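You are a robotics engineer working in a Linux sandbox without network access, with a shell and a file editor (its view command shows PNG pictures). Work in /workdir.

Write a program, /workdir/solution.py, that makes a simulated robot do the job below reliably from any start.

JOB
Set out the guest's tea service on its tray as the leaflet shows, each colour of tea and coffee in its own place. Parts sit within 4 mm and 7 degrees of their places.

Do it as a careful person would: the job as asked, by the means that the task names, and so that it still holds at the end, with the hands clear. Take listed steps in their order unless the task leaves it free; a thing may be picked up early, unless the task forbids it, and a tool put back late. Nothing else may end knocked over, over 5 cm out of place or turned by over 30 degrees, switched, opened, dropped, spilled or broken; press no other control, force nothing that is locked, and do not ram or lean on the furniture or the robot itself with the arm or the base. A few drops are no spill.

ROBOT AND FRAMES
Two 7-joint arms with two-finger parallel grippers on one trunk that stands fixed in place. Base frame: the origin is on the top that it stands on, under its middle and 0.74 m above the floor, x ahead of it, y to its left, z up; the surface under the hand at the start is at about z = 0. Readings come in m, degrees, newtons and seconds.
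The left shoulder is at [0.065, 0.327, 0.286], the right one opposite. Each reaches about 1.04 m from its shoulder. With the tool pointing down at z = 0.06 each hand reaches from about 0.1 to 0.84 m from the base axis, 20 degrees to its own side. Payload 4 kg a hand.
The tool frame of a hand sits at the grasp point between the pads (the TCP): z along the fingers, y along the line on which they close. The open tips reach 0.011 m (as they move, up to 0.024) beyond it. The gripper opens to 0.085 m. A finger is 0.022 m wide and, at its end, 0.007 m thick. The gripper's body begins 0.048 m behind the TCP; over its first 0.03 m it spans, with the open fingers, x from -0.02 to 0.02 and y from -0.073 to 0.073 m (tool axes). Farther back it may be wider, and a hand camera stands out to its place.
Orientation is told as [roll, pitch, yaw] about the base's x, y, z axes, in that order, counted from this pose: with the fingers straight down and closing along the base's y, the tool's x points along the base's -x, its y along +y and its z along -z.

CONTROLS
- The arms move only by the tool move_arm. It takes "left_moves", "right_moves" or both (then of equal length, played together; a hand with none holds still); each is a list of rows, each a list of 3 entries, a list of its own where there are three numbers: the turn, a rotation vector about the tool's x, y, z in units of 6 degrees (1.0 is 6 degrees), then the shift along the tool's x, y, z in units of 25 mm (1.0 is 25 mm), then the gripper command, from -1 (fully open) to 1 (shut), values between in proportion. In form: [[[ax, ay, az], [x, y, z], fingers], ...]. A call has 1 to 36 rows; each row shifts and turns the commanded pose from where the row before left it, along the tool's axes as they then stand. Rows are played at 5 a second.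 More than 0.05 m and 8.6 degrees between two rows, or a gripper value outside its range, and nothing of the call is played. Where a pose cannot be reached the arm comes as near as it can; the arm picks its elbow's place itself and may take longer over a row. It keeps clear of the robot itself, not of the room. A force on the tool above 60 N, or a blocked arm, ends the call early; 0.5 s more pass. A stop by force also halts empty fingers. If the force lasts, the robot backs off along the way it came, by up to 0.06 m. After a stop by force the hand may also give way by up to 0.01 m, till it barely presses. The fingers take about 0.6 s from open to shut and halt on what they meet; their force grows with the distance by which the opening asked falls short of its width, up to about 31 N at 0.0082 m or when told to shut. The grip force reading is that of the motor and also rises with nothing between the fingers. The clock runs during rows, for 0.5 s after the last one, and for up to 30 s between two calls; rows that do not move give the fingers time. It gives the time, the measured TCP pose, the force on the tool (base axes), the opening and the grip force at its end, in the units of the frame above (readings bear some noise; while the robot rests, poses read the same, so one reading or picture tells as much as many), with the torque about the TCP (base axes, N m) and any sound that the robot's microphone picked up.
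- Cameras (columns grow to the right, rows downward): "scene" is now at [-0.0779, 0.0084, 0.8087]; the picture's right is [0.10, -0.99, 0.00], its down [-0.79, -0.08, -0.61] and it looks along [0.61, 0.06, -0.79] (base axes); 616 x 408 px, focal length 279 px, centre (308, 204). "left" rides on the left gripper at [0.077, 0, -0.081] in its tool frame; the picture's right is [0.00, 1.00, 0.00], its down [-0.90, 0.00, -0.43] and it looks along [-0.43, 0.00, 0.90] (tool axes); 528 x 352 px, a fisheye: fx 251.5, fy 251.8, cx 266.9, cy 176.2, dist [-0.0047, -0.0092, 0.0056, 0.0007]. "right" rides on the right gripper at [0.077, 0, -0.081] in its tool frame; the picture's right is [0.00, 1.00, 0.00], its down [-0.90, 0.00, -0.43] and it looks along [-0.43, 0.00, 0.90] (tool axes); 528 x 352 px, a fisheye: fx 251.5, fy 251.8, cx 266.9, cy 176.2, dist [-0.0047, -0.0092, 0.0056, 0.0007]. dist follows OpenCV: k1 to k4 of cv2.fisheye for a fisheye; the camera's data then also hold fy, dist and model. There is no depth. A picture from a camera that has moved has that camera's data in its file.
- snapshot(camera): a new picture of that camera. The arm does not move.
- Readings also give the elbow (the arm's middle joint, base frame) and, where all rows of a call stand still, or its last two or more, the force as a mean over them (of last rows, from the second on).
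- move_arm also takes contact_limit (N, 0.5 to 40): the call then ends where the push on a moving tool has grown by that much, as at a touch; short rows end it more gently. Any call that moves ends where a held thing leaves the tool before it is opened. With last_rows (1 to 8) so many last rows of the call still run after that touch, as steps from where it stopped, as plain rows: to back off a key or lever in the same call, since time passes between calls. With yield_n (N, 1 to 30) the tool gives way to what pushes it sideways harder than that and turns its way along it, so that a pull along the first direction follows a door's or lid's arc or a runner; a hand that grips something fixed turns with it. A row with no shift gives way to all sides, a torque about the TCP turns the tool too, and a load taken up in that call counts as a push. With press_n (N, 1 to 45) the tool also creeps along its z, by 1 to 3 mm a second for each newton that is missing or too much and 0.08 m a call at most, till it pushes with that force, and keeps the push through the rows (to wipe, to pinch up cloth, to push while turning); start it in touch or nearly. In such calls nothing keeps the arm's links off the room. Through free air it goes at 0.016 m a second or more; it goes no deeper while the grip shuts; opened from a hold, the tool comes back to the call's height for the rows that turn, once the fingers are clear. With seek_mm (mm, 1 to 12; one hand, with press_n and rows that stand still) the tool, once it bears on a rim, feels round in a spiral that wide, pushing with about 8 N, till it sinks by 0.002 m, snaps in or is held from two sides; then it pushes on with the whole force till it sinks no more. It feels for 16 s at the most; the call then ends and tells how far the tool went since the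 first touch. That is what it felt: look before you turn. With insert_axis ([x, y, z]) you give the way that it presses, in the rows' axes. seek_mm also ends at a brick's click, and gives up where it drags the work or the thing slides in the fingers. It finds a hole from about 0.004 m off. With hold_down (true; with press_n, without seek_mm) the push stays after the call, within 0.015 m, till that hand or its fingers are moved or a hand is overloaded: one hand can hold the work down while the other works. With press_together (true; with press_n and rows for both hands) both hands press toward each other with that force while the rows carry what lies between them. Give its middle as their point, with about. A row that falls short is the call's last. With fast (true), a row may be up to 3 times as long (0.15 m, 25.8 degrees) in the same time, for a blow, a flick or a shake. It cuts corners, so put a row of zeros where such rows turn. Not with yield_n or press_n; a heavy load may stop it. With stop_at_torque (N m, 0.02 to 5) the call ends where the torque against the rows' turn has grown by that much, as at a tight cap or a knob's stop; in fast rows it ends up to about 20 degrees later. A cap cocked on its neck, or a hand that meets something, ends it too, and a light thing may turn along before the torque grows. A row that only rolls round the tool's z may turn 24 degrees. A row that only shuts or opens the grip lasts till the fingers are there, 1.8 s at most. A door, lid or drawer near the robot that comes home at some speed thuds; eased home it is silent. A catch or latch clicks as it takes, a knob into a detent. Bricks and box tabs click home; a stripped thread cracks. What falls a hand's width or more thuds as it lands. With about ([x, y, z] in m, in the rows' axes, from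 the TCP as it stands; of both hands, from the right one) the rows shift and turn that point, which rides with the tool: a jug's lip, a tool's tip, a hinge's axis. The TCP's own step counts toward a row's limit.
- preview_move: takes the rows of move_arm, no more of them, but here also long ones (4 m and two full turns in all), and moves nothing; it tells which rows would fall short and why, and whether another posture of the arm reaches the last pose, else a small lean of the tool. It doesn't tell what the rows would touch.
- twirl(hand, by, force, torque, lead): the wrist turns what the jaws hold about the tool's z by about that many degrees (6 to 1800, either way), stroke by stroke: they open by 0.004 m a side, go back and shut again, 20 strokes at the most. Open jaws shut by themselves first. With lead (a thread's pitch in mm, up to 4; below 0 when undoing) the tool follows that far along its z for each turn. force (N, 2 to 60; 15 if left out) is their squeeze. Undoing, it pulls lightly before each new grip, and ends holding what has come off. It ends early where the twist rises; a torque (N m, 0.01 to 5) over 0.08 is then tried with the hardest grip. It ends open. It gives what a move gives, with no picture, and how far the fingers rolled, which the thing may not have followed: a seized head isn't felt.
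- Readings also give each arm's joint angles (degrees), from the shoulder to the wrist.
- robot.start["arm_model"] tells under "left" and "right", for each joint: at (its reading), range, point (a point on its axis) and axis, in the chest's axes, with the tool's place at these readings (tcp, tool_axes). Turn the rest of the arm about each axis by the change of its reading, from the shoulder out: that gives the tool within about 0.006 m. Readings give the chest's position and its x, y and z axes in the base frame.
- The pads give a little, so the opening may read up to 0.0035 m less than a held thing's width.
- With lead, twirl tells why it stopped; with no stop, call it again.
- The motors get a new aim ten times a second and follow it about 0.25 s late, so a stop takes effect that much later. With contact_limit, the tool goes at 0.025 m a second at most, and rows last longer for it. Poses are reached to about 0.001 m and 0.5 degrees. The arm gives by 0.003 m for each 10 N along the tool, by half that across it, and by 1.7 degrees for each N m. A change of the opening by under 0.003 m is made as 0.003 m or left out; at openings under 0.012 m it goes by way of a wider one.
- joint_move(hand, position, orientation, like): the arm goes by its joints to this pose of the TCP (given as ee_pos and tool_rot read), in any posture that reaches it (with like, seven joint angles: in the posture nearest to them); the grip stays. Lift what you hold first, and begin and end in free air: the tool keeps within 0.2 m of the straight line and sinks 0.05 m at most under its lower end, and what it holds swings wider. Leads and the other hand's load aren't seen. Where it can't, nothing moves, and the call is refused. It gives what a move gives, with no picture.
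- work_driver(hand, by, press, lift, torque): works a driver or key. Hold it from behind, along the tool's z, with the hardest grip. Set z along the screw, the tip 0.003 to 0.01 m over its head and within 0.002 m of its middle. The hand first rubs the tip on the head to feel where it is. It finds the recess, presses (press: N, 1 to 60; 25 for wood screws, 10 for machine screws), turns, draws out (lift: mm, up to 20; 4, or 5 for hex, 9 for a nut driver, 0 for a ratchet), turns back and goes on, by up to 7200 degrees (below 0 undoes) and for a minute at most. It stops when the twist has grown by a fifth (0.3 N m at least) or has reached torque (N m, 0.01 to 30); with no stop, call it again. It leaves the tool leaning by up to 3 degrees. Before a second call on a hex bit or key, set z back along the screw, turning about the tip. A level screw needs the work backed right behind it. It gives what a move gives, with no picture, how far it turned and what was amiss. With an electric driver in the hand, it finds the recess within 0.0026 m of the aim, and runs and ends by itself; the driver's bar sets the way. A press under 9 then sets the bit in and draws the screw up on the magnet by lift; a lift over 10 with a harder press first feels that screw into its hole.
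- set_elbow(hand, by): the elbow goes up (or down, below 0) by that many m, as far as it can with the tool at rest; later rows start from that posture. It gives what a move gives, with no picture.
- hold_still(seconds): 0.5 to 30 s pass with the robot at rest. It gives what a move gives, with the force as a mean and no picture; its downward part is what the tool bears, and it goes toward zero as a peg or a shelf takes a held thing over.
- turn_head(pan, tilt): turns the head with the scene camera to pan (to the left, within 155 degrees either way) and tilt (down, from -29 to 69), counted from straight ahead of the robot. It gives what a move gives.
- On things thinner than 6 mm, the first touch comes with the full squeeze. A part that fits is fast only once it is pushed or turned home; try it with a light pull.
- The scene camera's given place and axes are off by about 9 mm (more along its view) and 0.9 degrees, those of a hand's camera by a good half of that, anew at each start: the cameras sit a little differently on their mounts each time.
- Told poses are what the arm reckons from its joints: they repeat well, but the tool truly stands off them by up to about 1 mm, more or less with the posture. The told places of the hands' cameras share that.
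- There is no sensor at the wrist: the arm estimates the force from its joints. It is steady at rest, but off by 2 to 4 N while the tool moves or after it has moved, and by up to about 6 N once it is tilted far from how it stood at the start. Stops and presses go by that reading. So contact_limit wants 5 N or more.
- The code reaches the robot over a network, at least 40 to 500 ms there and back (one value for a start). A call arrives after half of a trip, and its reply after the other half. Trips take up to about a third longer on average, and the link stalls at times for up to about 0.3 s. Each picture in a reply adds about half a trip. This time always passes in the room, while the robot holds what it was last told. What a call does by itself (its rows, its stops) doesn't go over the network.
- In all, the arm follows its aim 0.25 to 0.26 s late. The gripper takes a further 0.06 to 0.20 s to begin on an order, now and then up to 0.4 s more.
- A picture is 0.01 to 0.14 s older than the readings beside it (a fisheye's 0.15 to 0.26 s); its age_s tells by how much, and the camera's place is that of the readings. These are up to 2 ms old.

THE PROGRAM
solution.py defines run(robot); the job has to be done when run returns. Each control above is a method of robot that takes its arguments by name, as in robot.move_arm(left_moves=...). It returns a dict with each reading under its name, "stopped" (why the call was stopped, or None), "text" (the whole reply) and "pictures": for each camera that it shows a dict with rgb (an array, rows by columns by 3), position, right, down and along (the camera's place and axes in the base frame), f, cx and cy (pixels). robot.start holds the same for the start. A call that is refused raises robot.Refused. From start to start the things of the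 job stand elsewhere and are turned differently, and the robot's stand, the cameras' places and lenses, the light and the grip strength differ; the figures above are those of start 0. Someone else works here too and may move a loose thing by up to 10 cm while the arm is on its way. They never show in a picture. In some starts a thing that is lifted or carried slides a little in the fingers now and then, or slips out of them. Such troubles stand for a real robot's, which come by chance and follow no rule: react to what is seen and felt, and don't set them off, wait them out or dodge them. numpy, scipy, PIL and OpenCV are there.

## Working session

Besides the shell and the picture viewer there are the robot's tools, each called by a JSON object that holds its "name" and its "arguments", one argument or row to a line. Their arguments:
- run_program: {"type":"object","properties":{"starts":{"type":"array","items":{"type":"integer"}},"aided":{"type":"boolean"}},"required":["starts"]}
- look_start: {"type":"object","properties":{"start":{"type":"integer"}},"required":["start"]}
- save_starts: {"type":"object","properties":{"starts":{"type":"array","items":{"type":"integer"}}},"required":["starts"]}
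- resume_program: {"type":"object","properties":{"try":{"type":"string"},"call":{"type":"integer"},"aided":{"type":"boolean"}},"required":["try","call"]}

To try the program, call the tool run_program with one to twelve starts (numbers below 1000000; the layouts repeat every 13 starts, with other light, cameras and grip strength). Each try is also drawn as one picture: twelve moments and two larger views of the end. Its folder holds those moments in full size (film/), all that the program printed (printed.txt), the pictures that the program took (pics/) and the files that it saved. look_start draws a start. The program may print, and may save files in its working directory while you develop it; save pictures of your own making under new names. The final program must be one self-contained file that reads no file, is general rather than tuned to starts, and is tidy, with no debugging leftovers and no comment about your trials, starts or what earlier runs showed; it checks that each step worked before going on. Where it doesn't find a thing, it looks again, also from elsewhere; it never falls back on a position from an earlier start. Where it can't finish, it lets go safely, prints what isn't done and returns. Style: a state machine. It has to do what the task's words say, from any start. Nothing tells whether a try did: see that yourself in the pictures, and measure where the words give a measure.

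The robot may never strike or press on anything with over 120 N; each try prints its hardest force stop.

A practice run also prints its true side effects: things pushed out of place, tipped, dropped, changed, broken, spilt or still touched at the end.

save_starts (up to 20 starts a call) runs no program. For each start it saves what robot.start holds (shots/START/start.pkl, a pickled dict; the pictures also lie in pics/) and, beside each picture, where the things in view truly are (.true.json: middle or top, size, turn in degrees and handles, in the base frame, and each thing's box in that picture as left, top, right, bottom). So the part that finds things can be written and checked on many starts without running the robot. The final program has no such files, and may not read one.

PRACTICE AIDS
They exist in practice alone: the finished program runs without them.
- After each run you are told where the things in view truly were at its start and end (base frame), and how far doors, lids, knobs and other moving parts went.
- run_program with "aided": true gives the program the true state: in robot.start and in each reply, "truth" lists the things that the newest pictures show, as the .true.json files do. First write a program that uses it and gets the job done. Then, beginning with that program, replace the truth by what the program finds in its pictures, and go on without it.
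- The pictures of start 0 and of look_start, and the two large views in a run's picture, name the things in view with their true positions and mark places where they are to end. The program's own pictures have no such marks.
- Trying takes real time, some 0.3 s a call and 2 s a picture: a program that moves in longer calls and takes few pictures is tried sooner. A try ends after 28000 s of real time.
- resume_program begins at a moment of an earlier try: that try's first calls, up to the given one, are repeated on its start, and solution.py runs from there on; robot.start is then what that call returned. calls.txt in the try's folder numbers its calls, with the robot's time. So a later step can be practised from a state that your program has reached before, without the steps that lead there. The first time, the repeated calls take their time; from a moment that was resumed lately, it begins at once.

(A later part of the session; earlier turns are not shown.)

```bash
cd /workdir && cat src/e_parts.py src/f_finding.py
```

```text
# --------------------------------------------------------------------------- the parts and their places

PITCHES = (0, 10, -10, 20, -20, 30, -30, 45, -45, 60, -60, 75, -75, 90, -90)


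@dataclass(frozen=True)
class Hold:
    """How the jaws take a part, in mm and degrees in the part's frame.

    The finger tips pass one of the spots by one of the depths; the jaws close along y, turned by one of the yaws, and
    lean about that line by one of the pitches. With feel, the tips first touch down on the part."""

    width: float
    squeeze: float
    spots: tuple
    depths: tuple
    yaws: tuple = (0,)
    pitches: tuple = PITCHES
    feel: bool = False


@dataclass(frozen=True, eq=False)
class Kind:
    """A sort of part.

    hue: its palest and deepest colour as (log r/g, log b/g), and the spread about them.
    fold: in how many turns about its upright axis it looks the same (0 for round).
    lying: the tilts at which it rests when it has fallen over."""

    name: str
    solid: Solid
    hue: tuple
    fold: int
    lying: tuple
    hold: Hold
    body: Solid = None

    @property
    def turns(self):
        return [Pose(R=about(EZ, yaw)) for yaw in range(0, 360, 360 // (self.fold or 24))]


BY_SIDES = Hold(37.4, 4.5, ((0, 0, 46),), (10, 7, 4))
BY_WAIST = Hold(28.4, 4.5, ((0, 0, 15),), (6, 3, 0))

LOWER = Kind("lower divider", LOWER_DIVIDER, ((0.14, -0.28), (0.2, -0.6), 0.06), 2, (90,),
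             Hold(3, 3, ((0, 0, 24),), (8,)))
UPPER = Kind("upper divider", UPPER_DIVIDER, ((0.3, 0.06), (0.7, 0.02), 0.07), 2, (90,),
             Hold(3, 3, ((20, 0, 30), (-20, 0, 30)), (10,)))
BREAKFAST = Kind("breakfast tea", CARTON, ((0.65, -0.06), (1.1, -0.08), 0.08), 4, (90,), BY_SIDES)
MINT = Kind("mint tea", CARTON, ((-0.35, -0.29), (-0.6, -0.5), 0.07), 4, (90,), BY_SIDES)
CAMOMILE = Kind("camomile tea", CARTON, ((0.13, -0.72), (0.17, -1.15), 0.07), 4, (90,), BY_SIDES)
BERRY = Kind("berry tea", CARTON, ((0.23, 0.4), (0.42, 0.7), 0.07), 4, (90,), BY_SIDES)
MILK = Kind("milk pot", MILK_POT, ((0.0, 0.0), (-0.05, 0.09), 0.035), 0, (79, 180),
            Hold(36.4, 4.0, ((0, 0, 25.5),), (13, 9, 6)))
TEAL = Kind("teal capsule", CAPSULE, ((-0.7, 0.03), (-2.6, 0.1), 0.14), 0, (102,), BY_WAIST)
GOLD = Kind("gold capsule", CAPSULE, ((0.12, -0.42), (0.25, -1.1), 0.09), 0, (102,), BY_WAIST)
WELCOME = Kind("welcome card", CARD, ((0.0, -0.04), (0.025, -0.085), 0.022), 2, (90,),
               Hold(4, 4, ((0, 0, 72),), (12,)))
WATER = Kind("water bottle", BOTTLE, ((-0.22, 0.17), (-0.36, 0.25), 0.03), 0, (90,),
             Hold(29, 12, ((0, 0, 125.5),), (11,)))
PLATE = Kind("saucer", SAUCER, WHITE, 0, (),
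             Hold(34, 9, ((0, 34.5, 12), (0, -34.5, 12)), (2,), pitches=(0,), feel=True))
COFFEE_CUP = Kind("cup", CUP, WHITE, 1, (84,),
                  Hold(56, 9, ((0, 0, 48),), (16, 8), yaws=tuple(range(0, 360, 15))), CUP_BODY)


@dataclass(eq=False)
class Thing:
    """A part where it was seen last."""

    kind: Kind
    pose: Pose
    merit: float = 0.0

    @property
    def middle(self):
        return self.pose(self.kind.solid.middle)

    @property
    def shape(self):
        return self.kind.solid, self.pose


@dataclass(frozen=True, eq=False)
class Place:
    """Where a part belongs, in mm and degrees in the tray's frame; entry is how deep it goes in."""

    kind: Kind
    at: tuple
    yaw: float
    entry: float
    drops: tuple = (0,)

    def on(self, tray):
        return tray @ level(*np.array(self.at) * MM, self.yaw)


def carton_place(kind, x, y):
    return Place(kind, (BOX[0] + 24 * x, BOX[1] + 24 * y, FLOOR), 0, 40, drops=(0, 3, 6))


LEAFLET_STEPS = [
    Place(LOWER, (*BOX, FLOOR), 90, 25),
    Place(UPPER, (*BOX, FLOOR), 0, 32),
    carton_place(BREAKFAST, -1, -1), carton_place(MINT, -1, 1),
    carton_place(CAMOMILE, 1, -1), carton_place(BERRY, 1, 1),
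    *(Place(kind, (CAPSULE_ROWS[kind.name], column, FLOOR), 0, 6)
      for kind in (MILK, TEAL, GOLD) for column in CAPSULE_COLUMNS),
    *(Place(WATER, (*pocket, FLOOR), 0, 18) for pocket in BOTTLE_POCKETS),
    Place(WELCOME, (*CARD_SLOT, FLOOR), 90, 18),
    *(Place(PLATE, (*pocket, 7), 0, 8) for pocket in SAUCER_POCKETS),
    *(Place(COFFEE_CUP, (*pocket, 16), 90, 11) for pocket in SAUCER_POCKETS),
]


# --------------------------------------------------------------------------- the table and what stands on it

CELL = 3 * MM
TILE = 0.05
TABLE_HUE = ((0.055, -0.085), (0.08, -0.125), 0.02)
MAT_HUE = ((-0.11, 0.11), (-0.16, 0.15), 0.025)


def tints(views, points, hue, blur=1.0):
    """For each view and point: how like the hue the picture is there, and how much that view counts."""
    likeness, weights = [], []
    for view in views:
        at = view.cells(view.project(points))
        likeness.append(cv2.GaussianBlur(view.likeness(hue), (0, 0), blur)[at])
        weights.append(~view.blocked[at] / np.linalg.norm(points - view.eye, axis=1) ** 2)
    return np.array(likeness), np.array(weights)


def mean_tint(views, points, hue, blur=1.0):
    likeness, weights = tints(views, points, hue, blur)
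    return (likeness * weights).sum(axis=0) / (weights.sum(axis=0) + 1)


def clearance(points, shapes, enough=0.03):
    """The least distance from the points to the shapes (pairs of solid and pose), up to enough."""
    least = enough
    for solid, pose in shapes:
        near = points[np.linalg.norm(points - pose(solid.middle), axis=1) < solid.reach + least]
        if len(near):
            least = min(least, solid.distance(pose.inverse(near)).min())
    return least


class Table:
    """What stays put: the top, the tray, the mats, the leaflet, and things that are no part of the job."""

    def __init__(self, tray, views):
        self.tray = tray
        self.frame = tray @ Pose([-0.45, -0.7, 0])
        self.size = (250, 440)
        self.cells = self.frame(np.array(list(np.ndindex(*self.size, 1))) * CELL)
        self.leaflet = self.find_leaflet(views)
        self.mats = self.find_mats(views)
        self.holders = []
        taken = self.under([(TRAY, tray), *self.mats], 6 * MM)
        bare = self.opened(mean_tint(views, self.cells, TABLE_HUE) > 0.5) | taken
        labels, _ = ndimage.label(bare)
        self.top = np.zeros(self.size, bool)
        self.top[ndimage.find_objects(labels)[labels[self.index(tray.p)] - 1]] = True
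        local = self.leaflet.inverse(self.cells)
        self.behind_leaflet = ((local[:, 2] < 0) & (np.abs(local[:, 1]) < 0.216)).reshape(self.size)
        self.clutter = np.zeros((0, 3))

    def index(self, points):
        at = np.round(self.frame.inverse(points)[..., :2] / CELL).astype(int)
        return at[..., 0].clip(0, self.size[0] - 1), at[..., 1].clip(0, self.size[1] - 1)

    def opened(self, mask, size=3):
        return ndimage.binary_opening(mask.reshape(self.size), np.ones((size, size)))

    def under(self, shapes, margin):
        """The cells that the shapes stand over."""
        mask = np.zeros(self.size, np.uint8)
        for solid, pose in shapes:
            cv2.fillConvexPoly(mask, cv2.convexHull(np.c_[self.index(pose(solid.skin))[::-1]].astype(np.int32)), 1)
        return ndimage.distance_transform_edt(mask == 0) * CELL <= margin

    def find_leaflet(self, views):
        shifts, best = grid(0.07, 0.1, 4 * MM), []
        for yaw in np.arange(-12, 12.1, 1.2):
            pose = self.tray @ Pose([-0.19, 0, 8 * MM], about(EZ, yaw) @ about(EY, 59))
            fits, seen = np.sum([agreement(LEAFLET, pose, view, shifts, 80) for view in views], axis=0)
            score = fits / (seen + 0.2)
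            best.append((score.max(), pose.shifted(shifts[score.argmax()])))
        score, pose = max(best, key=lambda pair: pair[0])
        if score < 0.2:
            raise Trouble("the leaflet's stand was not found")
        return align(LEAFLET, pose, views, (10, 10, 0, 0, 0, 3)).pose

    def find_mats(self, views):
        labels, count = ndimage.label(self.opened(mean_tint(views, self.cells + EZ * MAT, MAT_HUE) > 0.4))
        patches = [self.cells[labels.ravel() == label] for label in range(1, count + 1)]
        mats = []
        for side in (-1, 1):
            own = [patch for patch in patches
                   if len(patch) > 150 and 0.15 < side * self.tray.inverse(patch.mean(axis=0))[1] < 0.46]
            if own:
                centre, size, yaw = cv2.minAreaRect(np.vstack(own)[:, :2].astype(np.float32))
                x, y = (np.array(size) + CELL) / 2 / MM
                mats.append((Solid(Block((-x, -y, 0), (x, y, MAT / MM))), level(*centre, 0, yaw)))
        return mats

    def map_clutter(self, views, things):
        """Notes where things stand that are no part of the job, from the colour of the top."""
        bare = np.zeros(len(self.cells), bool)
        for hue, z in ((TABLE_HUE, 0.0), (MAT_HUE, MAT)):
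            likeness, weights = tints(views, self.cells + EZ * z, hue)
            bare |= ((likeness > 0.3) & (weights > 0)).any(axis=0)
        known = self.under([(TRAY, self.tray), *self.mats, *(thing.shape for thing in things)], 12 * MM)
        strange = (~bare & (weights > 0).any(axis=0)).reshape(self.size) & ~known & ~self.behind_leaflet
        strange = self.opened(strange & ndimage.binary_erosion(self.top, iterations=5), 5)
        spread = np.indices(self.size).sum(axis=0) % 2 == 0
        self.clutter = np.vstack([self.cells[(strange & spread).ravel()] + EZ * z for z in (0.02, 0.04, 0.06)])

    def inside_mat(self, points):
        """How far the points lie inside a mat's border; below zero outside."""
        return np.max([np.full(len(points), -1.0)] + [(mat.pieces[0].half - np.abs(pose.inverse(points)))[:, :2].min(axis=1)
                                                      for mat, pose in self.mats], axis=0)

    def supports(self, points):
        """The lowest and the highest level at which a part may stand at each of the points."""
        local, inside = self.tray.inverse(points), self.inside_mat(points)
        deck = np.max([(np.abs(local - piece.middle) < piece.half)[:, :2].all(axis=1) * 2 * piece.half[2]
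                       for piece in TRAY.pieces], axis=0)
        return np.c_[np.where((deck > 0) | (inside > 6 * MM), MAT, 0), np.maximum(deck, MAT * (inside > -0.02))]

    @property
    def shapes(self):
        return [(TRAY, self.tray), (LEAFLET_STAND, self.leaflet), *self.mats, *self.holders]


# --------------------------------------------------------------------------- finding the parts

def best_views(views, point, most=3):
    """The views that show a point best, each with a weight."""
    weighed = [(view.eye[2] ** 0.5 / np.linalg.norm(view.eye - point) ** 2.5, view) for view in views
               if view.sees(point + grid(0.02, 0.02, 0.02)).mean() > 0.3]
    weighed = sorted(weighed, key=lambda pair: -pair[0])[:most]
    return [(weight / weighed[0][0], view) for weight, view in weighed]


def edge_fits(solid, pose, view, others=()):
    """How well each visible point of the outline lies on an edge of the picture, from -1 to 1."""
    points, tangents = visible_outline(solid, pose, view, others)
    if len(points) < 3:
        return np.zeros(0)
    pixels, normals, _ = view.trace(points, tangents)
    return (view.flow[view.cells(pixels)] * doubled(normals)).sum(axis=1)


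def evidence(kind, pose, views, others=()):
    """How well the pictures bear out the part at this pose: its edges, its colour, and how much of it shows."""
    edges = colour = shown = tinted = 0.0
    for weight, view in best_views(views, pose(kind.solid.middle)):
        fits = edge_fits(kind.solid, pose, view, others)
        share = weight / len(kind.solid.outline(pose.inverse(view.eye))[0])
        edges, shown = edges + share * fits.sum(), shown + share * len(fits)
        core = pose(kind.solid.core)
        core = core[unhidden(core, view, others)]
        colour += weight * view.likeness(kind.hue)[view.cells(view.project(core))].sum()
        tinted += weight * len(core)
    return edges / (shown + 0.05), colour / (tinted + 2), shown


def merit(kind, pose, views, others=()):
    edges, colour, shown = evidence(kind, pose, views, others)
    return edges * min(1.0, 0.5 + colour / 0.7) if shown > 0.2 else 0.0


def stances(kind, fallen):
    """The ways a part may be turned, standing or lying."""
    step = np.degrees(4.5 * MM / kind.solid.reach)
    if fallen:
        return [about(EZ, yaw) @ about(EY, tilt) @ about(EZ, 90) for tilt in kind.lying
                for yaw in (np.arange(0, 360, 1.4 * step) if tilt < 180 else [0])]
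    return [about(EZ, yaw) for yaw in (np.arange(0, 360 / kind.fold, step) if kind.fold > 1 else [0])]


def rest_height(solid, R):
    return -(solid.skin @ R[2]).min()


def suspects(kind, fallen, cells, views, table):
    """The poses at which the part's outline and colour best match the pictures, best first."""
    body, turns = kind.body or kind.solid, stances(kind, fallen)
    if kind.fold == 2 and not fallen:
        cells = cells[table.inside_mat(cells) > 0.01]
    if not turns or not len(cells):
        return []
    floors = table.supports(cells)
    middles = cells + EZ * (floors.mean(axis=1) + rest_height(body, turns[0]) + body.middle @ turns[0][2])[:, None]
    tint = mean_tint(views, middles, kind.hue, blur=2.0)
    chosen = np.flatnonzero(tint > 0.18)
    keys = np.floor(cells[chosen, :2] / TILE) @ [1000, 1]
    tiles = sorted((chosen[keys == key] for key in np.unique(keys)), key=lambda tile: -np.sort(tint[tile])[-30:].sum())
    found = []
    for tile in tiles[:200 if len(turns) == 1 else 20]:
        twice = tile[floors[tile, 1] > floors[tile, 0]]
        spots = np.vstack([cells[tile] + EZ * floors[tile, :1], cells[twice] + EZ * floors[twice, 1:]])
        centre, seeing, best = spots.mean(axis=0), best_views(views, middles[tile].mean(axis=0)), []
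        for R in turns:
            pose = Pose(centre - R @ body.middle * [1, 1, 0] + EZ * rest_height(body, R), R)
            total, shown = np.zeros(len(spots)), 0.25
            for weight, view in seeing:
                fits, seen = agreement(body, pose, view, spots - centre, most=50)
                total, shown = total + weight * fits, shown + weight * seen
            score = total / shown + 0.2 * tint[np.r_[tile, twice]]
            best.append((score.max(), pose.shifted(spots[score.argmax()] - centre)))
        found += sorted(best, key=lambda pair: -pair[0])[:2 if fallen else 1]
    return [pose for _, pose in sorted(found, key=lambda pair: -pair[0])]


def with_handle(pose, views):
    """Turns a cup about its axis to where the pictures show its handle."""
    def score(turned):
        total = 0.0
        for view in views:
            rod = turned(HANDLE.pieces[0].points)
            rod = rod[unhidden(rod, view, [(CUP_BODY, pose)])]
            total += (edge_fits(HANDLE, turned, view, [(CUP_BODY, pose)]) - 0.2).sum()
            total += 0.6 * (view.likeness(WHITE)[view.cells(view.project(rod))] - 0.5).sum()
        return total

    turns = [pose @ Pose(R=about(EZ, spin)) for spin in range(0, 360, 5)]
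    return max((turned for turned in turns if turned(HANDLE.skin)[:, 2].min() > -6 * MM), key=score, default=pose)


def settle(kind, pose, views, table, others=(), spans=(4, 2.5, 1.5, 1.5)):
    """Fits a part to the pictures: level on what is under it, unless a tilted pose is clearly better."""
    solid = kind.solid
    views = [view for _, view in best_views(views, pose(solid.middle))]
    spin = 6 if kind.fold else 0
    starts, fits = [pose], []
    if pose.tilt < 35:
        middle = pose(solid.middle)
        floors = table.supports(middle[None])[0]
        for floor in set(floors):
            flat = level(*middle[:2], floor, pose.yaw) @ Pose(-solid.middle * [1, 1, 0])
            flat = align(solid, flat, views, (6, 6, 0, 0, 0, spin), spans, others).pose
            fits.append((merit(kind, flat, views, others) + 0.04, flat))
        if floors[0] < floors[1] and kind.fold != 2:
            flat = max(fits, key=lambda pair: pair[0])[1].at_height(floors.mean())
            starts += [flat.turned(about(EZ, yaw) @ EX * 0.3, flat(solid.middle)) for yaw in range(0, 360, 60)]
    for start in starts:
        free = align(solid, start, views, (6, 6, 4, 10, 10, spin), spans, others, axes=start.R).pose
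        fits.append((merit(kind, free, views, others), free))
    score, pose = max(fits, key=lambda pair: pair[0])
    return Thing(kind, pose, score)


def overlap(thing, other):
    """Whether two parts claim the same room."""
    apart = np.linalg.norm(thing.middle - other.middle)
    return apart < 0.015 or apart < 0.15 and any(
        clearance(a.pose(np.vstack([a.kind.solid.core, a.kind.solid.skin])), [b.shape]) < -1.2 * MM - 0.04 * apart
        for a, b in ((thing, other), (other, thing)))


def detect(wanted, views, table, known, near=None):
    """Looks in the views for the wanted parts (a list of kinds), clear of the known ones: standing, then lying."""
    found, guesses = [], []
    for fallen, enough in ((False, 0.52), (True, 0.4)):
        missing = list(wanted)
        for thing in found:
            missing.remove(thing.kind)
        free = ndimage.binary_dilation(table.top, iterations=2) & ~table.behind_leaflet
        cells = table.cells[(free & ~table.under([thing.shape for thing in known + found], 0)).ravel()]
        if near is not None:
            cells = cells[np.linalg.norm((cells - near)[:, :2], axis=1) < 0.16]
        for kind in dict.fromkeys(missing):
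            for pose in suspects(kind, fallen, cells, views, table)[:2 * missing.count(kind) + 3]:
                others = [thing.shape for thing in known + found if np.linalg.norm(thing.pose.p - pose.p) < 0.15]
                if kind.body:
                    seeing = [view for _, view in best_views(views, pose.p)]
                    pose = align(kind.body, pose, seeing, (6, 6, 3, 4, 4, 0), axes=pose.R).pose
                    pose = with_handle(pose, seeing)
                if merit(kind, pose, views, others) > 0.15:
                    guesses.append(settle(kind, pose, views, table, others))
        for guess in sorted(guesses, key=lambda thing: -thing.merit):
            if guess.merit > enough and guess.kind in missing and not any(overlap(guess, other) for other in known + found):
                missing.remove(guess.kind)
                found.append(guess)
    return found
```

```bash
cd /workdir && cat src/g_planning.py src/h_job.py
```

```text
# --------------------------------------------------------------------------- planning

ROOMY = 6 * MM
LIFT = 0.07


def inside_box(points, low, high):
    return points[((points > low) & (points < high)).all(axis=1)]


class Obstacles:
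    """What a hand and its load have to keep clear of: known shapes, and points on other things."""

    def __init__(self, shapes, clutter):
        self.shapes, self.clutter = shapes, clutter
        self.skins = [pose(solid.skin) for solid, pose in shapes]
        self.boxes = [(skin.min(axis=0), skin.max(axis=0)) for skin in self.skins]

    def gaps(self, solid, pose, enough):
        """The distances from the solid to the table and to each shape that is nearer than enough."""
        points, inverse = pose(solid.skin), pose.inverse
        low, high = points.min(axis=0) - enough, points.max(axis=0) + enough
        gaps = [points[:, 2].min()]
        for (other, place), skin, (least, most) in zip(self.shapes, self.skins, self.boxes):
            if (low < most).all() and (high > least).all():
                mine, theirs = inside_box(points, least - enough, most + enough), inside_box(skin, low, high)
                gaps.append(min(other.distance(place.inverse(mine)).min(initial=enough),
                                solid.distance(inverse(theirs)).min(initial=enough)))
        return np.minimum(gaps, enough)

    def crowding(self, solid, pose):
        """How much of the clutter is in the solid's way."""
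        near = self.clutter[np.linalg.norm(self.clutter - pose(solid.middle), axis=1) < solid.reach]
        return np.clip(1 - solid.distance(pose.inverse(near)) / ROOMY, 0, 2).sum()

    def clear(self, solid, pose, margin):
        return self.gaps(solid, pose, margin).min() >= margin


@lru_cache(maxsize=None)
def grips(kind):
    """The tool's poses in the part's frame that fit the part, each with a cost."""
    hold, found = kind.hold, []
    own = Obstacles([(kind.solid, Pose(EZ))], None)
    for spot, (rank, depth), yaw, pitch in itertools.product(hold.spots, enumerate(hold.depths), hold.yaws, hold.pitches):
        R = pointing(yaw, pitch)
        grip = Pose((np.array(spot) + R[:, 2] * (depth - tip_reach(hold.width))) * MM, R)
        if hold.feel or all(own.clear(hand(hold.width + gap, hold.width), grip.shifted(EZ), 2.5 * MM) for gap in (8, 16)):
            found.append((0.35 * rank, grip))
    return found


def lean_cost(R):
    """What speaks against the tool's axes: its lean, and the slope of the line on which it closes."""
    lean, slope = angle_between(R[:, 2], -EZ), abs(np.degrees(np.arcsin(R[2, 1])))
    return (lean / 25) ** 2 + (slope / 14) ** 2 if lean < 70 and slope < 40 else np.inf


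def reach_cost(arm, tool, obstacles):
    """What speaks against the arm's posture at a pose of the tool, and the angle of its last joint there."""
    posture = arm.chain.posture(tool)
    if posture is None or arm.chain.posture(tool.shifted(EZ * LIFT), margin=2) is None:
        return np.inf, 0.0
    points = arm.chain.forward(np.radians(posture))[1]
    links = np.vstack([np.linspace(points[a], points[b], 12) for a, b in ((1, 3), (3, 5), (5, 6))])
    if clearance(links, obstacles.shapes, 0.07) < 0.07:
        return np.inf, 0.0
    stretched, straight_wrist = max(0, 35 - posture[3]) / 15, max(0, 15 - abs(posture[5])) / 10
    return stretched ** 2 + straight_wrist ** 2 + (posture[6] / 220) ** 4, posture[6]


@dataclass
class Stance:
    """One end of a move: the part's pose, the opening (mm) of the jaws around it and the angle of the last joint."""

    cost: float
    part: Pose
    opening: float
    wrist: float


def stances_at(arm, poses, grip, hold, obstacles, gaps, drops=(0,)):
    """The ways in which the arm can have the part at each of the poses; gaps maps a finger's gap to its cost."""
    found = []
    for pose in poses:
        cost = lean_cost(pose.R @ grip.R)
        if cost < np.inf:
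            reach, wrist = reach_cost(arm, pose @ grip, obstacles)
            cost += reach
        options = []
        for drop, (gap, extra) in itertools.product(drops, gaps.items()):
            extra += 0.12 * drop
            if cost == np.inf or options and min(option.cost for option in options) <= cost + extra:
                continue
            part, opening = pose.shifted(EZ * drop * MM), max(hold.width + 2 * gap, 13)
            jaws = hand(opening, hold.width)
            room = obstacles.gaps(jaws, part @ grip, ROOMY)
            if room.min() > 0.6 * MM:
                extra += 4 * ((1 - room / ROOMY) ** 3).sum() + 2 * np.log1p(obstacles.crowding(jaws, part @ grip))
                options.append(Stance(cost + extra, part, opening, wrist))
        found += sorted(options, key=lambda option: option.cost)[:1]
    return found


PICK_GAPS = {7: 0.0, 5: 0.2, 3: 0.8, 2: 1.6}
RELEASE_GAPS = {5: 0.0, 3: 0.1, 1.7: 0.4}


@dataclass
class Plan:
    """How an arm brings a part to a place, or to a free spot if place is None.

    grip is the tool's pose in the part's frame, goal the part's pose when it is let go; openings are in mm."""

    cost: float
    arm: Arm
    thing: Thing
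    grip: Pose
    goal: Pose
    taking: float
    leaving: float
    place: Place = None


def plan_move(thing, goals, place, arms, obstacles, limit=np.inf):
    """The cheapest way to bring the part to one of the goals, or None; arms maps each arm to the cost of using it."""
    kind, best = thing.kind, None
    starts = [thing.pose @ turned for turned in kind.turns]
    bounds = [(rank + min(lean_cost(start.R @ grip.R) for start in starts)
               + min(lean_cost(goal.R @ grip.R) for goal in goals) + extra, rank + extra, arm, grip)
              for rank, grip in grips(kind) for arm, extra in arms.items()]
    for bound, cost, arm, grip in sorted(bounds, key=lambda entry: entry[0]):
        if bound >= limit:
            break
        picks = stances_at(arm, starts, grip, kind.hold, obstacles, PICK_GAPS)
        puts = picks and stances_at(arm, goals, grip, kind.hold, obstacles, RELEASE_GAPS, place.drops if place else (0,))
        for pick, put in itertools.product(picks, puts):
            total = cost + pick.cost + put.cost + abs(pick.wrist - put.wrist) / 300
            if total < (best.cost if best else limit):
                turned = thing.pose.inverse @ pick.part
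                best = Plan(total, arm, thing, turned @ grip, put.part @ turned.inverse, pick.opening, put.opening, place)
                limit = min(limit, 0.8 * total - 0.2)
    return best


def free_spots(thing, table, shapes, count=2):
    """Level spots near the part that have the most room around them."""
    taken = table.under([(TRAY, table.tray), *table.holders, *shapes], 0) | table.behind_leaflet | ~table.top
    taken[table.index(table.clutter)] = True
    room = ndimage.distance_transform_edt(~taken).ravel() * CELL
    inside = table.inside_mat(table.cells)
    score = np.minimum(room, 0.1) - 0.08 * np.linalg.norm(table.cells - thing.middle, axis=1)
    score[(room < thing.kind.solid.reach + 0.012) | (np.abs(inside) < thing.kind.solid.reach)] = -np.inf
    spots = []
    while len(spots) < count and score.max() > -np.inf:
        best = score.argmax()
        spots.append(table.cells[best] + EZ * MAT * (inside[best] > 0))
        score[np.linalg.norm(table.cells - spots[-1], axis=1) < 0.06] = -np.inf
    return spots


def resting(kind, spot, R):
    """The part's pose on a spot, turned to the given axes."""
    return Pose(spot - R @ kind.solid.middle * [1, 1, 0] + EZ * rest_height(kind.solid, R), R)


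def carrying_route(arm, goal, obstacles, loads, lowest=0.0):
    """Poses up, across and down to goal, as low as clears everything; loads are solids with their poses in the tool."""
    start = arm.pose
    for height in np.arange(max(lowest, min(start.p[2], goal.p[2])), 0.5, 0.012):
        up, over = arm.raised(start, height), arm.raised(goal, height)
        across = [up, *arm.line(up, over, arm.joints, 0.015)[0]]
        if all(obstacles.clear(solid, pose @ held, 0.014) for solid, held in loads for pose in across):
            return [start.at_height(min(up.p[2], start.p[2] + LIFT)), up, over,
                    goal.at_height(min(over.p[2], goal.p[2] + LIFT)), goal]
    raise Trouble("there is no free way")


def viewpoint(arm, target, distance, side):
    """A pose from which the hand camera looks at target, the hand turned by about side from the line of the arm."""
    azimuth = heading(target - arm.chain.shoulder)
    choices = sorted((abs(tilt - 12) / 15 + abs(wrap(yaw - side)) / 40, tilt, yaw)
                     for tilt in (12, 0, 25, -15, -30) for yaw in range(0, 360, 15))
    for _, tilt, yaw in choices:
        R = pointing(azimuth + yaw, 25.5 - tilt)
        pose = Pose(target - R @ (CAMERA + distance * GAZE), R)
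        pose = pose.at_height(max(pose.p[2], 0.33 if pose.p[0] < 0.42 else 0.2))
        if arm.chain.posture(pose, margin=8) is not None:
            return pose
    return None


# --------------------------------------------------------------------------- the job

SURVEY_SPOTS = [(-0.03, 0.28), (0.11, 0.34), (0.12, 0.0), (0.11, -0.37), (0.0, -0.27), (-0.17, -0.35)]
RETRY_OFFSETS = [(0, 0), (0, 0), (1, 0), (-1, 0), (0, 1), (0, -1), (1, 1), (-1, -1), (1, -1), (-1, 1)]
TOUCH = 6.0


class State(Enum):
    FIND_TRAY = auto()
    SURVEY = auto()
    CHOOSE = auto()
    SEARCH = auto()
    APPROACH = auto()
    GRASP = auto()
    CARRY = auto()
    SEAT = auto()
    RELEASE = auto()
    RECOVER = auto()
    INSPECT = auto()
    FINISH = auto()
    DONE = auto()


class Job:
    """The state machine: each state is the method of its name, and returns the state that follows."""

    def __init__(self, robot):
        self.rig = Rig(robot)
        self.arms = [Arm(self.rig, side) for side in ("right", "left")]
        self.arm = None
        self.tray = self.table = self.plan = self.held = None
        self.loose, self.seated, self.last_seen = [], {}, []
        self.tries = Counter()

    def run(self):
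        state = State.FIND_TRAY
        while state is not State.DONE:
            try:
                state = getattr(self, state.name.lower())()
            except Trouble as trouble:
                print(f"{state.name.lower()}: {trouble}")
                state = State.RECOVER if self.may_try("recover", 25) else State.FINISH

    # ---- what is known

    def may_try(self, what, most):
        self.tries[what] += 1
        return self.tries[what] <= most

    def shapes(self, but=None):
        return [thing.shape for thing in [*self.loose, *self.seated.values()] if thing is not but]

    def around(self, point, but=None):
        """The shapes that may hide something at the point."""
        return [(solid, pose) for solid, pose in self.shapes(but) + self.table.holders
                if np.linalg.norm(pose(solid.middle) - point) < solid.reach + 0.11]

    def obstacles(self, but=None):
        return Obstacles(self.table.shapes + self.shapes(but), self.table.clutter)

    def open_places(self):
        return [place for place in LEAFLET_STEPS if place not in self.seated]

    def missing(self):
        kinds = Counter(place.kind for place in self.open_places()) - Counter(thing.kind for thing in self.loose)
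        return list(kinds.elements())

    def lose(self, thing, where=None):
        self.loose.remove(thing)
        self.last_seen.append(thing.middle if where is None else where)

    # ---- moving the empty hand

    def use(self, arm):
        if self.arm not in (None, arm):
            self.travel(self.arm.home)
        self.arm = arm

    def travel(self, goal):
        """Rises until the swing to above goal is clear, swings there and comes down."""
        arm = self.arm
        obstacles = self.obstacles() if self.table else Obstacles([], None)
        for height in (0.2, 0.25, 0.3, 0.35, 0.4):
            if arm.pose.p[2] < height - 0.01:
                arm.go(arm.raised(arm.pose, height), pace=0.04, rest=0)
            over = arm.raised(goal, height)
            sweep = arm.sweep(over)
            if sweep and all(obstacles.clear(hand(85), pose, 0.035) for pose in sweep):
                arm.swing(over)
                if arm.off(goal)[0] > 3 * MM:
                    arm.go(goal, pace=0.04, rest=2)
                return
        raise Trouble(f"there is no free way for the {arm.side} hand")

    def look_at(self, target, distance, sides):
        """Pictures of the target from each of the sides that the arm in use can reach."""
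        views = []
        for side in sides:
            pose = viewpoint(self.arm, target, distance, side)
            if pose is not None:
                self.travel(pose)
                views.append(self.arm.look())
        return views

    def arm_for(self, point):
        return self.arms[int(point[1] > -0.02)]

    # ---- states: looking

    def find_tray(self):
        """Parks the arms, then finds the tray with the head's camera."""
        for arm in self.arms:
            arm.go(arm.raised(arm.pose, 0.36))
            arm.swing(arm.home)
        shifts, best = grid(0.16, 0.55, 0.007), (0.0, None, None)
        for pan, spread in ((None, 20), (0, 20), (30, 180), (-25, 180)):
            if pan is not None:
                self.rig.call("turn_head", pan=pan, tilt=52)
            view = View(self.rig.call("snapshot", camera="scene")["pictures"]["scene"])
            for yaw in range(-spread, spread + 1, 4):
                scores, _ = agreement(TRAY, level(0.53, 0.15, 0, yaw), view, shifts, 150)
                if scores.max() > best[0]:
                    best = scores.max(), level(0.53, 0.15, 0, yaw).shifted(shifts[scores.argmax()]), view
            if best[0] > 0.42:
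                self.tray = align(TRAY, best[1], [best[2]], (30, 30, 0, 0, 0, 5)).pose
                return State.SURVEY
        print("The tray was not found.")
        return State.FINISH

    def survey_with(self, arm):
        """Pictures of the tray and of the arm's side of the table; on the first visit they calibrate its camera."""
        self.use(arm)
        outward = (self.tray.p - arm.chain.shoulder) * [1, 1, 0]
        middle = self.tray.p - unit(outward) * np.clip(np.linalg.norm(outward) - 0.62, 0, 0.12)
        views = of_tray = self.look_at(middle + EZ * 0.01, 0.28, (90, 180, 270))
        for spot in SURVEY_SPOTS:
            if self.arm_for(self.tray([*spot, 0])) is arm:
                views = views + self.look_at(self.tray([*spot, 0]), 0.32, (180,))
        if self.arm_for(self.tray.p + EY * 0.1) is arm:
            views = views + self.look_at(self.tray([-0.1, 0, 0.1]), 0.3, (180,))
        if not np.any(arm.mount):
            shifts, guesses = grid(0.05, 0.05, 0.004), []
            for yaw in range(-6, 7, 2):
                pose = level(*self.tray.p, self.tray.yaw + yaw)
                scores = sum(agreement(TRAY, pose, view, shifts, 150)[0] for view in of_tray) + np.zeros(len(shifts))
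                guesses.append((scores.max(), pose.shifted(shifts[scores.argmax()])))
            mount, fit = calibrate(views, max(guesses, key=lambda pair: pair[0])[1])
            if fit.support < 0.6:
                return []
            arm.mount, arm.cast, self.tray = mount, colour_cast(of_tray, fit.pose), fit.pose
            for view in views:
                view.cast = arm.cast
        return views

    def survey(self):
        """Looks over the whole table and finds the parts that are not yet in place."""
        if not self.may_try("survey", 5):
            return State.FINISH
        views = [view for arm in sorted(self.arms, key=lambda arm: arm is self.arm_for(self.tray.p + EY * 0.1))
                 for view in self.survey_with(arm)]
        if len(views) < 5:
            raise Trouble("the hand cameras do not show the tray")
        first = self.table is None
        if first:
            self.table = Table(self.tray, views)
        self.loose = detect([place.kind for place in self.open_places()], views, self.table, list(self.seated.values()))
        self.last_seen = []
        if first:
            self.table.holders = [(HOLDER, thing.pose) for thing in self.loose if thing.kind.fold == 2]
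            self.table.map_clutter(views, self.loose)
        return State.CHOOSE

    def search(self):
        """Looks again where something has gone from its spot."""
        spot = self.last_seen.pop() * [1, 1, 0]
        self.use(self.arm_for(spot))
        views = self.look_at(spot, 0.28, (110, 250, 180))
        for thing in list(self.loose):
            if np.linalg.norm((thing.middle - spot)[:2]) < 0.13 and self.gone(thing, views):
                self.loose.remove(thing)
        self.loose += detect(self.missing(), views, self.table, [*self.loose, *self.seated.values()], near=spot)
        return State.CHOOSE

    def gone(self, thing, views):
        """Whether the views show that the part is no longer where it was."""
        others = self.around(thing.middle, but=thing)
        if evidence(thing.kind, thing.pose, views, others)[2] < 0.6:
            return False
        fit = align(thing.kind.solid, thing.pose, views, (3, 3, 3, 0, 0, 0), (6, 3, 1.5), others)
        return merit(thing.kind, fit.pose, views, others) < 0.25

    # ---- states: moving one part

    def choose(self):
        """Plans the leaflet's next step."""
        if not self.open_places():
            return State.INSPECT
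        if self.last_seen:
            return State.SEARCH
        place = self.open_places()[0]
        things = [thing for thing in self.loose if thing.kind is place.kind]
        if not things:
            return State.SURVEY
        if not self.may_try(place, 12):
            return State.FINISH
        arms = {arm: 0.5 * (arm is not self.arm) for arm in self.arms if np.any(arm.mount)}
        goals, self.plan = [place.on(self.tray) @ turned for turned in place.kind.turns], None
        for thing in things:
            self.plan = plan_move(thing, goals, place, arms, self.obstacles(but=thing),
                                  self.plan.cost if self.plan else np.inf) or self.plan
        if self.plan is None:
            raise Trouble(f"no way was found to move the {place.kind.name}")
        return State.APPROACH

    def way_in(self, tool):
        """The way back out from a pose of the tool: upward, square to the line on which the jaws close."""
        return unit(EZ - tool.R[:, 1] * tool.R[2, 1])

    def approach(self):
        """Hovers over the part and measures it from two sides."""
        plan, arm, thing = self.plan, self.plan.arm, self.plan.thing
        self.use(arm)
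        if arm.asked < FULL_OPEN:
            arm.open_to(FULL_OPEN)
        tool, obstacles = thing.pose @ plan.grip, self.obstacles()
        for height in np.arange(tool.p[2] + 0.045, 0.3, 0.01):
            hovers = [arm.raised(tool.shifted(tool.R[:, 1] * [1, 1, 0] * side), height) for side in (-0.04, 0, 0.04)]
            if all(obstacles.clear(hand(85), pose, 0.015) and not obstacles.crowding(hand(85), pose) for pose in hovers):
                break
        self.travel(hovers[0])
        views = [arm.look()]
        arm.go(hovers[2], rest=2)
        views.append(arm.look())
        for other in list(self.loose):
            if other is not thing and np.linalg.norm(other.middle - thing.middle) < 0.17 and self.gone(other, views):
                self.lose(other)
        seen = settle(thing.kind, thing.pose, views, self.table, self.around(thing.middle, but=thing), (8, 4, 2.5, 1.5, 1.5))
        if seen.merit < 0.35:
            self.lose(thing)
        if self.last_seen:
            return State.CHOOSE
        moved = np.linalg.norm(seen.middle - thing.middle) > 7 * MM or angle_between(seen.pose.R[:, 2], thing.pose.R[:, 2]) > 8
        thing.pose = seen.pose
        if moved:
            return State.CHOOSE
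        arm.asked = plan.taking * MM
        arm.go(arm.raised(thing.pose @ plan.grip, height), rest=0)
        return State.GRASP

    def grasp(self):
        """Comes down around the part, makes sure that it is still there, and closes the jaws."""
        plan, arm, thing = self.plan, self.arm, self.plan.thing
        hold, tool = thing.kind.hold, thing.pose @ plan.grip
        back = self.way_in(tool)
        arm.go(tool.shifted(back * 0.035), pace=0.02)
        arm.trim(tool.shifted(back * 0.035))
        end = tool.shifted(back * 3 * MM * hold.feel)
        stopped = arm.move(end, pace=0.004, rest=2, contact_limit=TOUCH)
        if stopped and arm.off(end)[0] > 2 * MM or self.gone(thing, [arm.look()]):
            arm.go(tool.shifted(back * LIFT))
            self.lose(thing)
            return State.CHOOSE
        if hold.feel:
            arm.move(tool.shifted(-EZ * 4 * MM), pace=0.8 * MM, contact_limit=TOUCH - 1)
            thing.pose = thing.pose.shifted(EZ * (arm.pose.p[2] + 1 * MM - tool.p[2]))
            tool = thing.pose @ plan.grip
        arm.trim(tool)
        width = hold.width * MM
        for _ in range(3):
            arm.open_to(width - hold.squeeze * MM, rest=3)
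            if arm.opening - arm.asked > 0.6 * min(hold.squeeze, 4) * MM:
                break
            width = arm.opening - 1 * MM
        if arm.opening - arm.asked < 1.5 * MM or abs(arm.opening / MM - hold.width) > 1.5 + 0.15 * hold.width:
            arm.open_to(plan.taking * MM)
            arm.go(tool.shifted(back * LIFT))
            self.lose(thing)
            return State.CHOOSE
        self.held = tool.inverse @ thing.pose
        return State.CARRY

    def entry(self):
        """How far over its goal the held part is still clear of everything."""
        plan = self.plan
        return (plan.place.entry if plan.place else 0) * MM + 5 * MM

    def carry(self):
        """Lifts the part and brings it over its goal."""
        plan, arm, thing = self.plan, self.arm, self.plan.thing
        over = plan.goal.shifted(EZ * self.entry()) @ self.held.inverse
        loads = [(hand(round(arm.opening / MM)), Pose()), (thing.kind.solid, self.held)]
        way = np.linspace(thing.middle, plan.goal.p, 20)[:, :2]
        tops = [other.pose(other.kind.solid.skin)[:, 2].max() for other in self.loose
                if other is not thing and np.linalg.norm(way - other.middle[:2], axis=1).min() < 0.13]
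        lowest = max(tops, default=0) + 0.012 + arm.pose.p[2] - thing.pose(thing.kind.solid.skin)[:, 2].min()
        route = carrying_route(arm, over, self.obstacles(but=thing), loads, lowest)
        arm.go(arm.pose.shifted(EZ * 0.012), pace=0.006, rest=0)
        arm.go(*route, pace=0.025, rest=2)
        return State.SEAT

    def aim(self):
        """The tool's pose that puts the held part at its goal, from a picture of both."""
        plan, arm, kind = self.plan, self.arm, self.plan.thing.kind
        view = arm.look()
        others = self.around(plan.goal.p, but=plan.thing)
        pose = arm.pose @ self.held
        closing = unit(arm.pose.R[:, 1] * [1, 1, 0])
        axes = np.c_[np.cross(closing, EZ), closing, EZ]
        fit = align(kind.solid, pose, [view], (1, 0.5, 0, 0, 0, 2 * (kind.fold == 1)), (6, 3, 1.5, 1.5), axes=axes)
        if kind.fold != 2 and fit.support > 0.4:
            self.held = arm.pose.inverse @ fit.pose
        tray = align(TRAY, self.tray, [view], (3, 3, 0, 0, 0, 0.1), (5, 3, 1.5, 1.5),
                     others + [(kind.solid, arm.pose @ self.held)], pivot=plan.goal.p, focus=plan.goal.p)
        goal = tray.pose @ self.tray.inverse @ plan.goal
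        return goal @ self.held.inverse

    def seat(self):
        """Lowers the part into its place until it touches, and checks by the height that it has gone in."""
        plan, arm = self.plan, self.arm
        drop = plan.goal.p[2] - plan.place.at[2] * MM if plan.place else 0.0
        for offset in RETRY_OFFSETS:
            tool = self.aim()
            tool = tool.shifted(self.tray.R @ [*offset, 0] * MM)
            arm.go(tool.shifted(EZ * self.entry()), pace=0.01)
            arm.trim(tool.shifted(EZ * self.entry()))
            arm.move(tool.shifted(-EZ * (0 if drop > MM else 4 * MM)), pace=1.2 * MM, rest=1, contact_limit=TOUCH)
            if arm.pose.p[2] - tool.p[2] < 2.2 * MM:
                return State.RELEASE
            arm.go(arm.pose.at_height(tool.p[2] + self.entry()), pace=0.008, rest=2)
        raise Trouble(f"the {plan.thing.kind.name} does not go in")

    def release(self):
        """Lets go, backs off, and checks in a picture where the part has come to stand."""
        plan, arm, thing = self.plan, self.arm, self.plan.thing
        arm.open_to(plan.leaving * MM, rest=3)
        self.held, thing.pose = None, plan.goal
        back = self.way_in(arm.pose)
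        arm.go(arm.pose.shifted(back * 0.02), pace=0.008, rest=0)
        arm.go(arm.pose.shifted(back * 0.035), rest=0)
        arm.open_to(FULL_OPEN, rest=3)
        arm.look()
        if plan.place:
            thing.pose = plan.goal.at_height(plan.place.at[2] * MM)
            self.loose.remove(thing)
            self.seated[plan.place] = thing
        return State.CHOOSE

    def recover(self):
        return State.FINISH

    def inspect(self):
        self.use(self.arm_for(self.tray.p))
        self.look_at(self.tray.p, 0.3, (130, 230))
        return State.FINISH

    def finish(self):
        if self.arm and not self.held:
            self.travel(self.arm.home)
        for place in self.open_places():
            print(f"Not done: the {place.kind.name} is not in its place.")
        return State.DONE


def run(robot):
    Job(robot).run()
```

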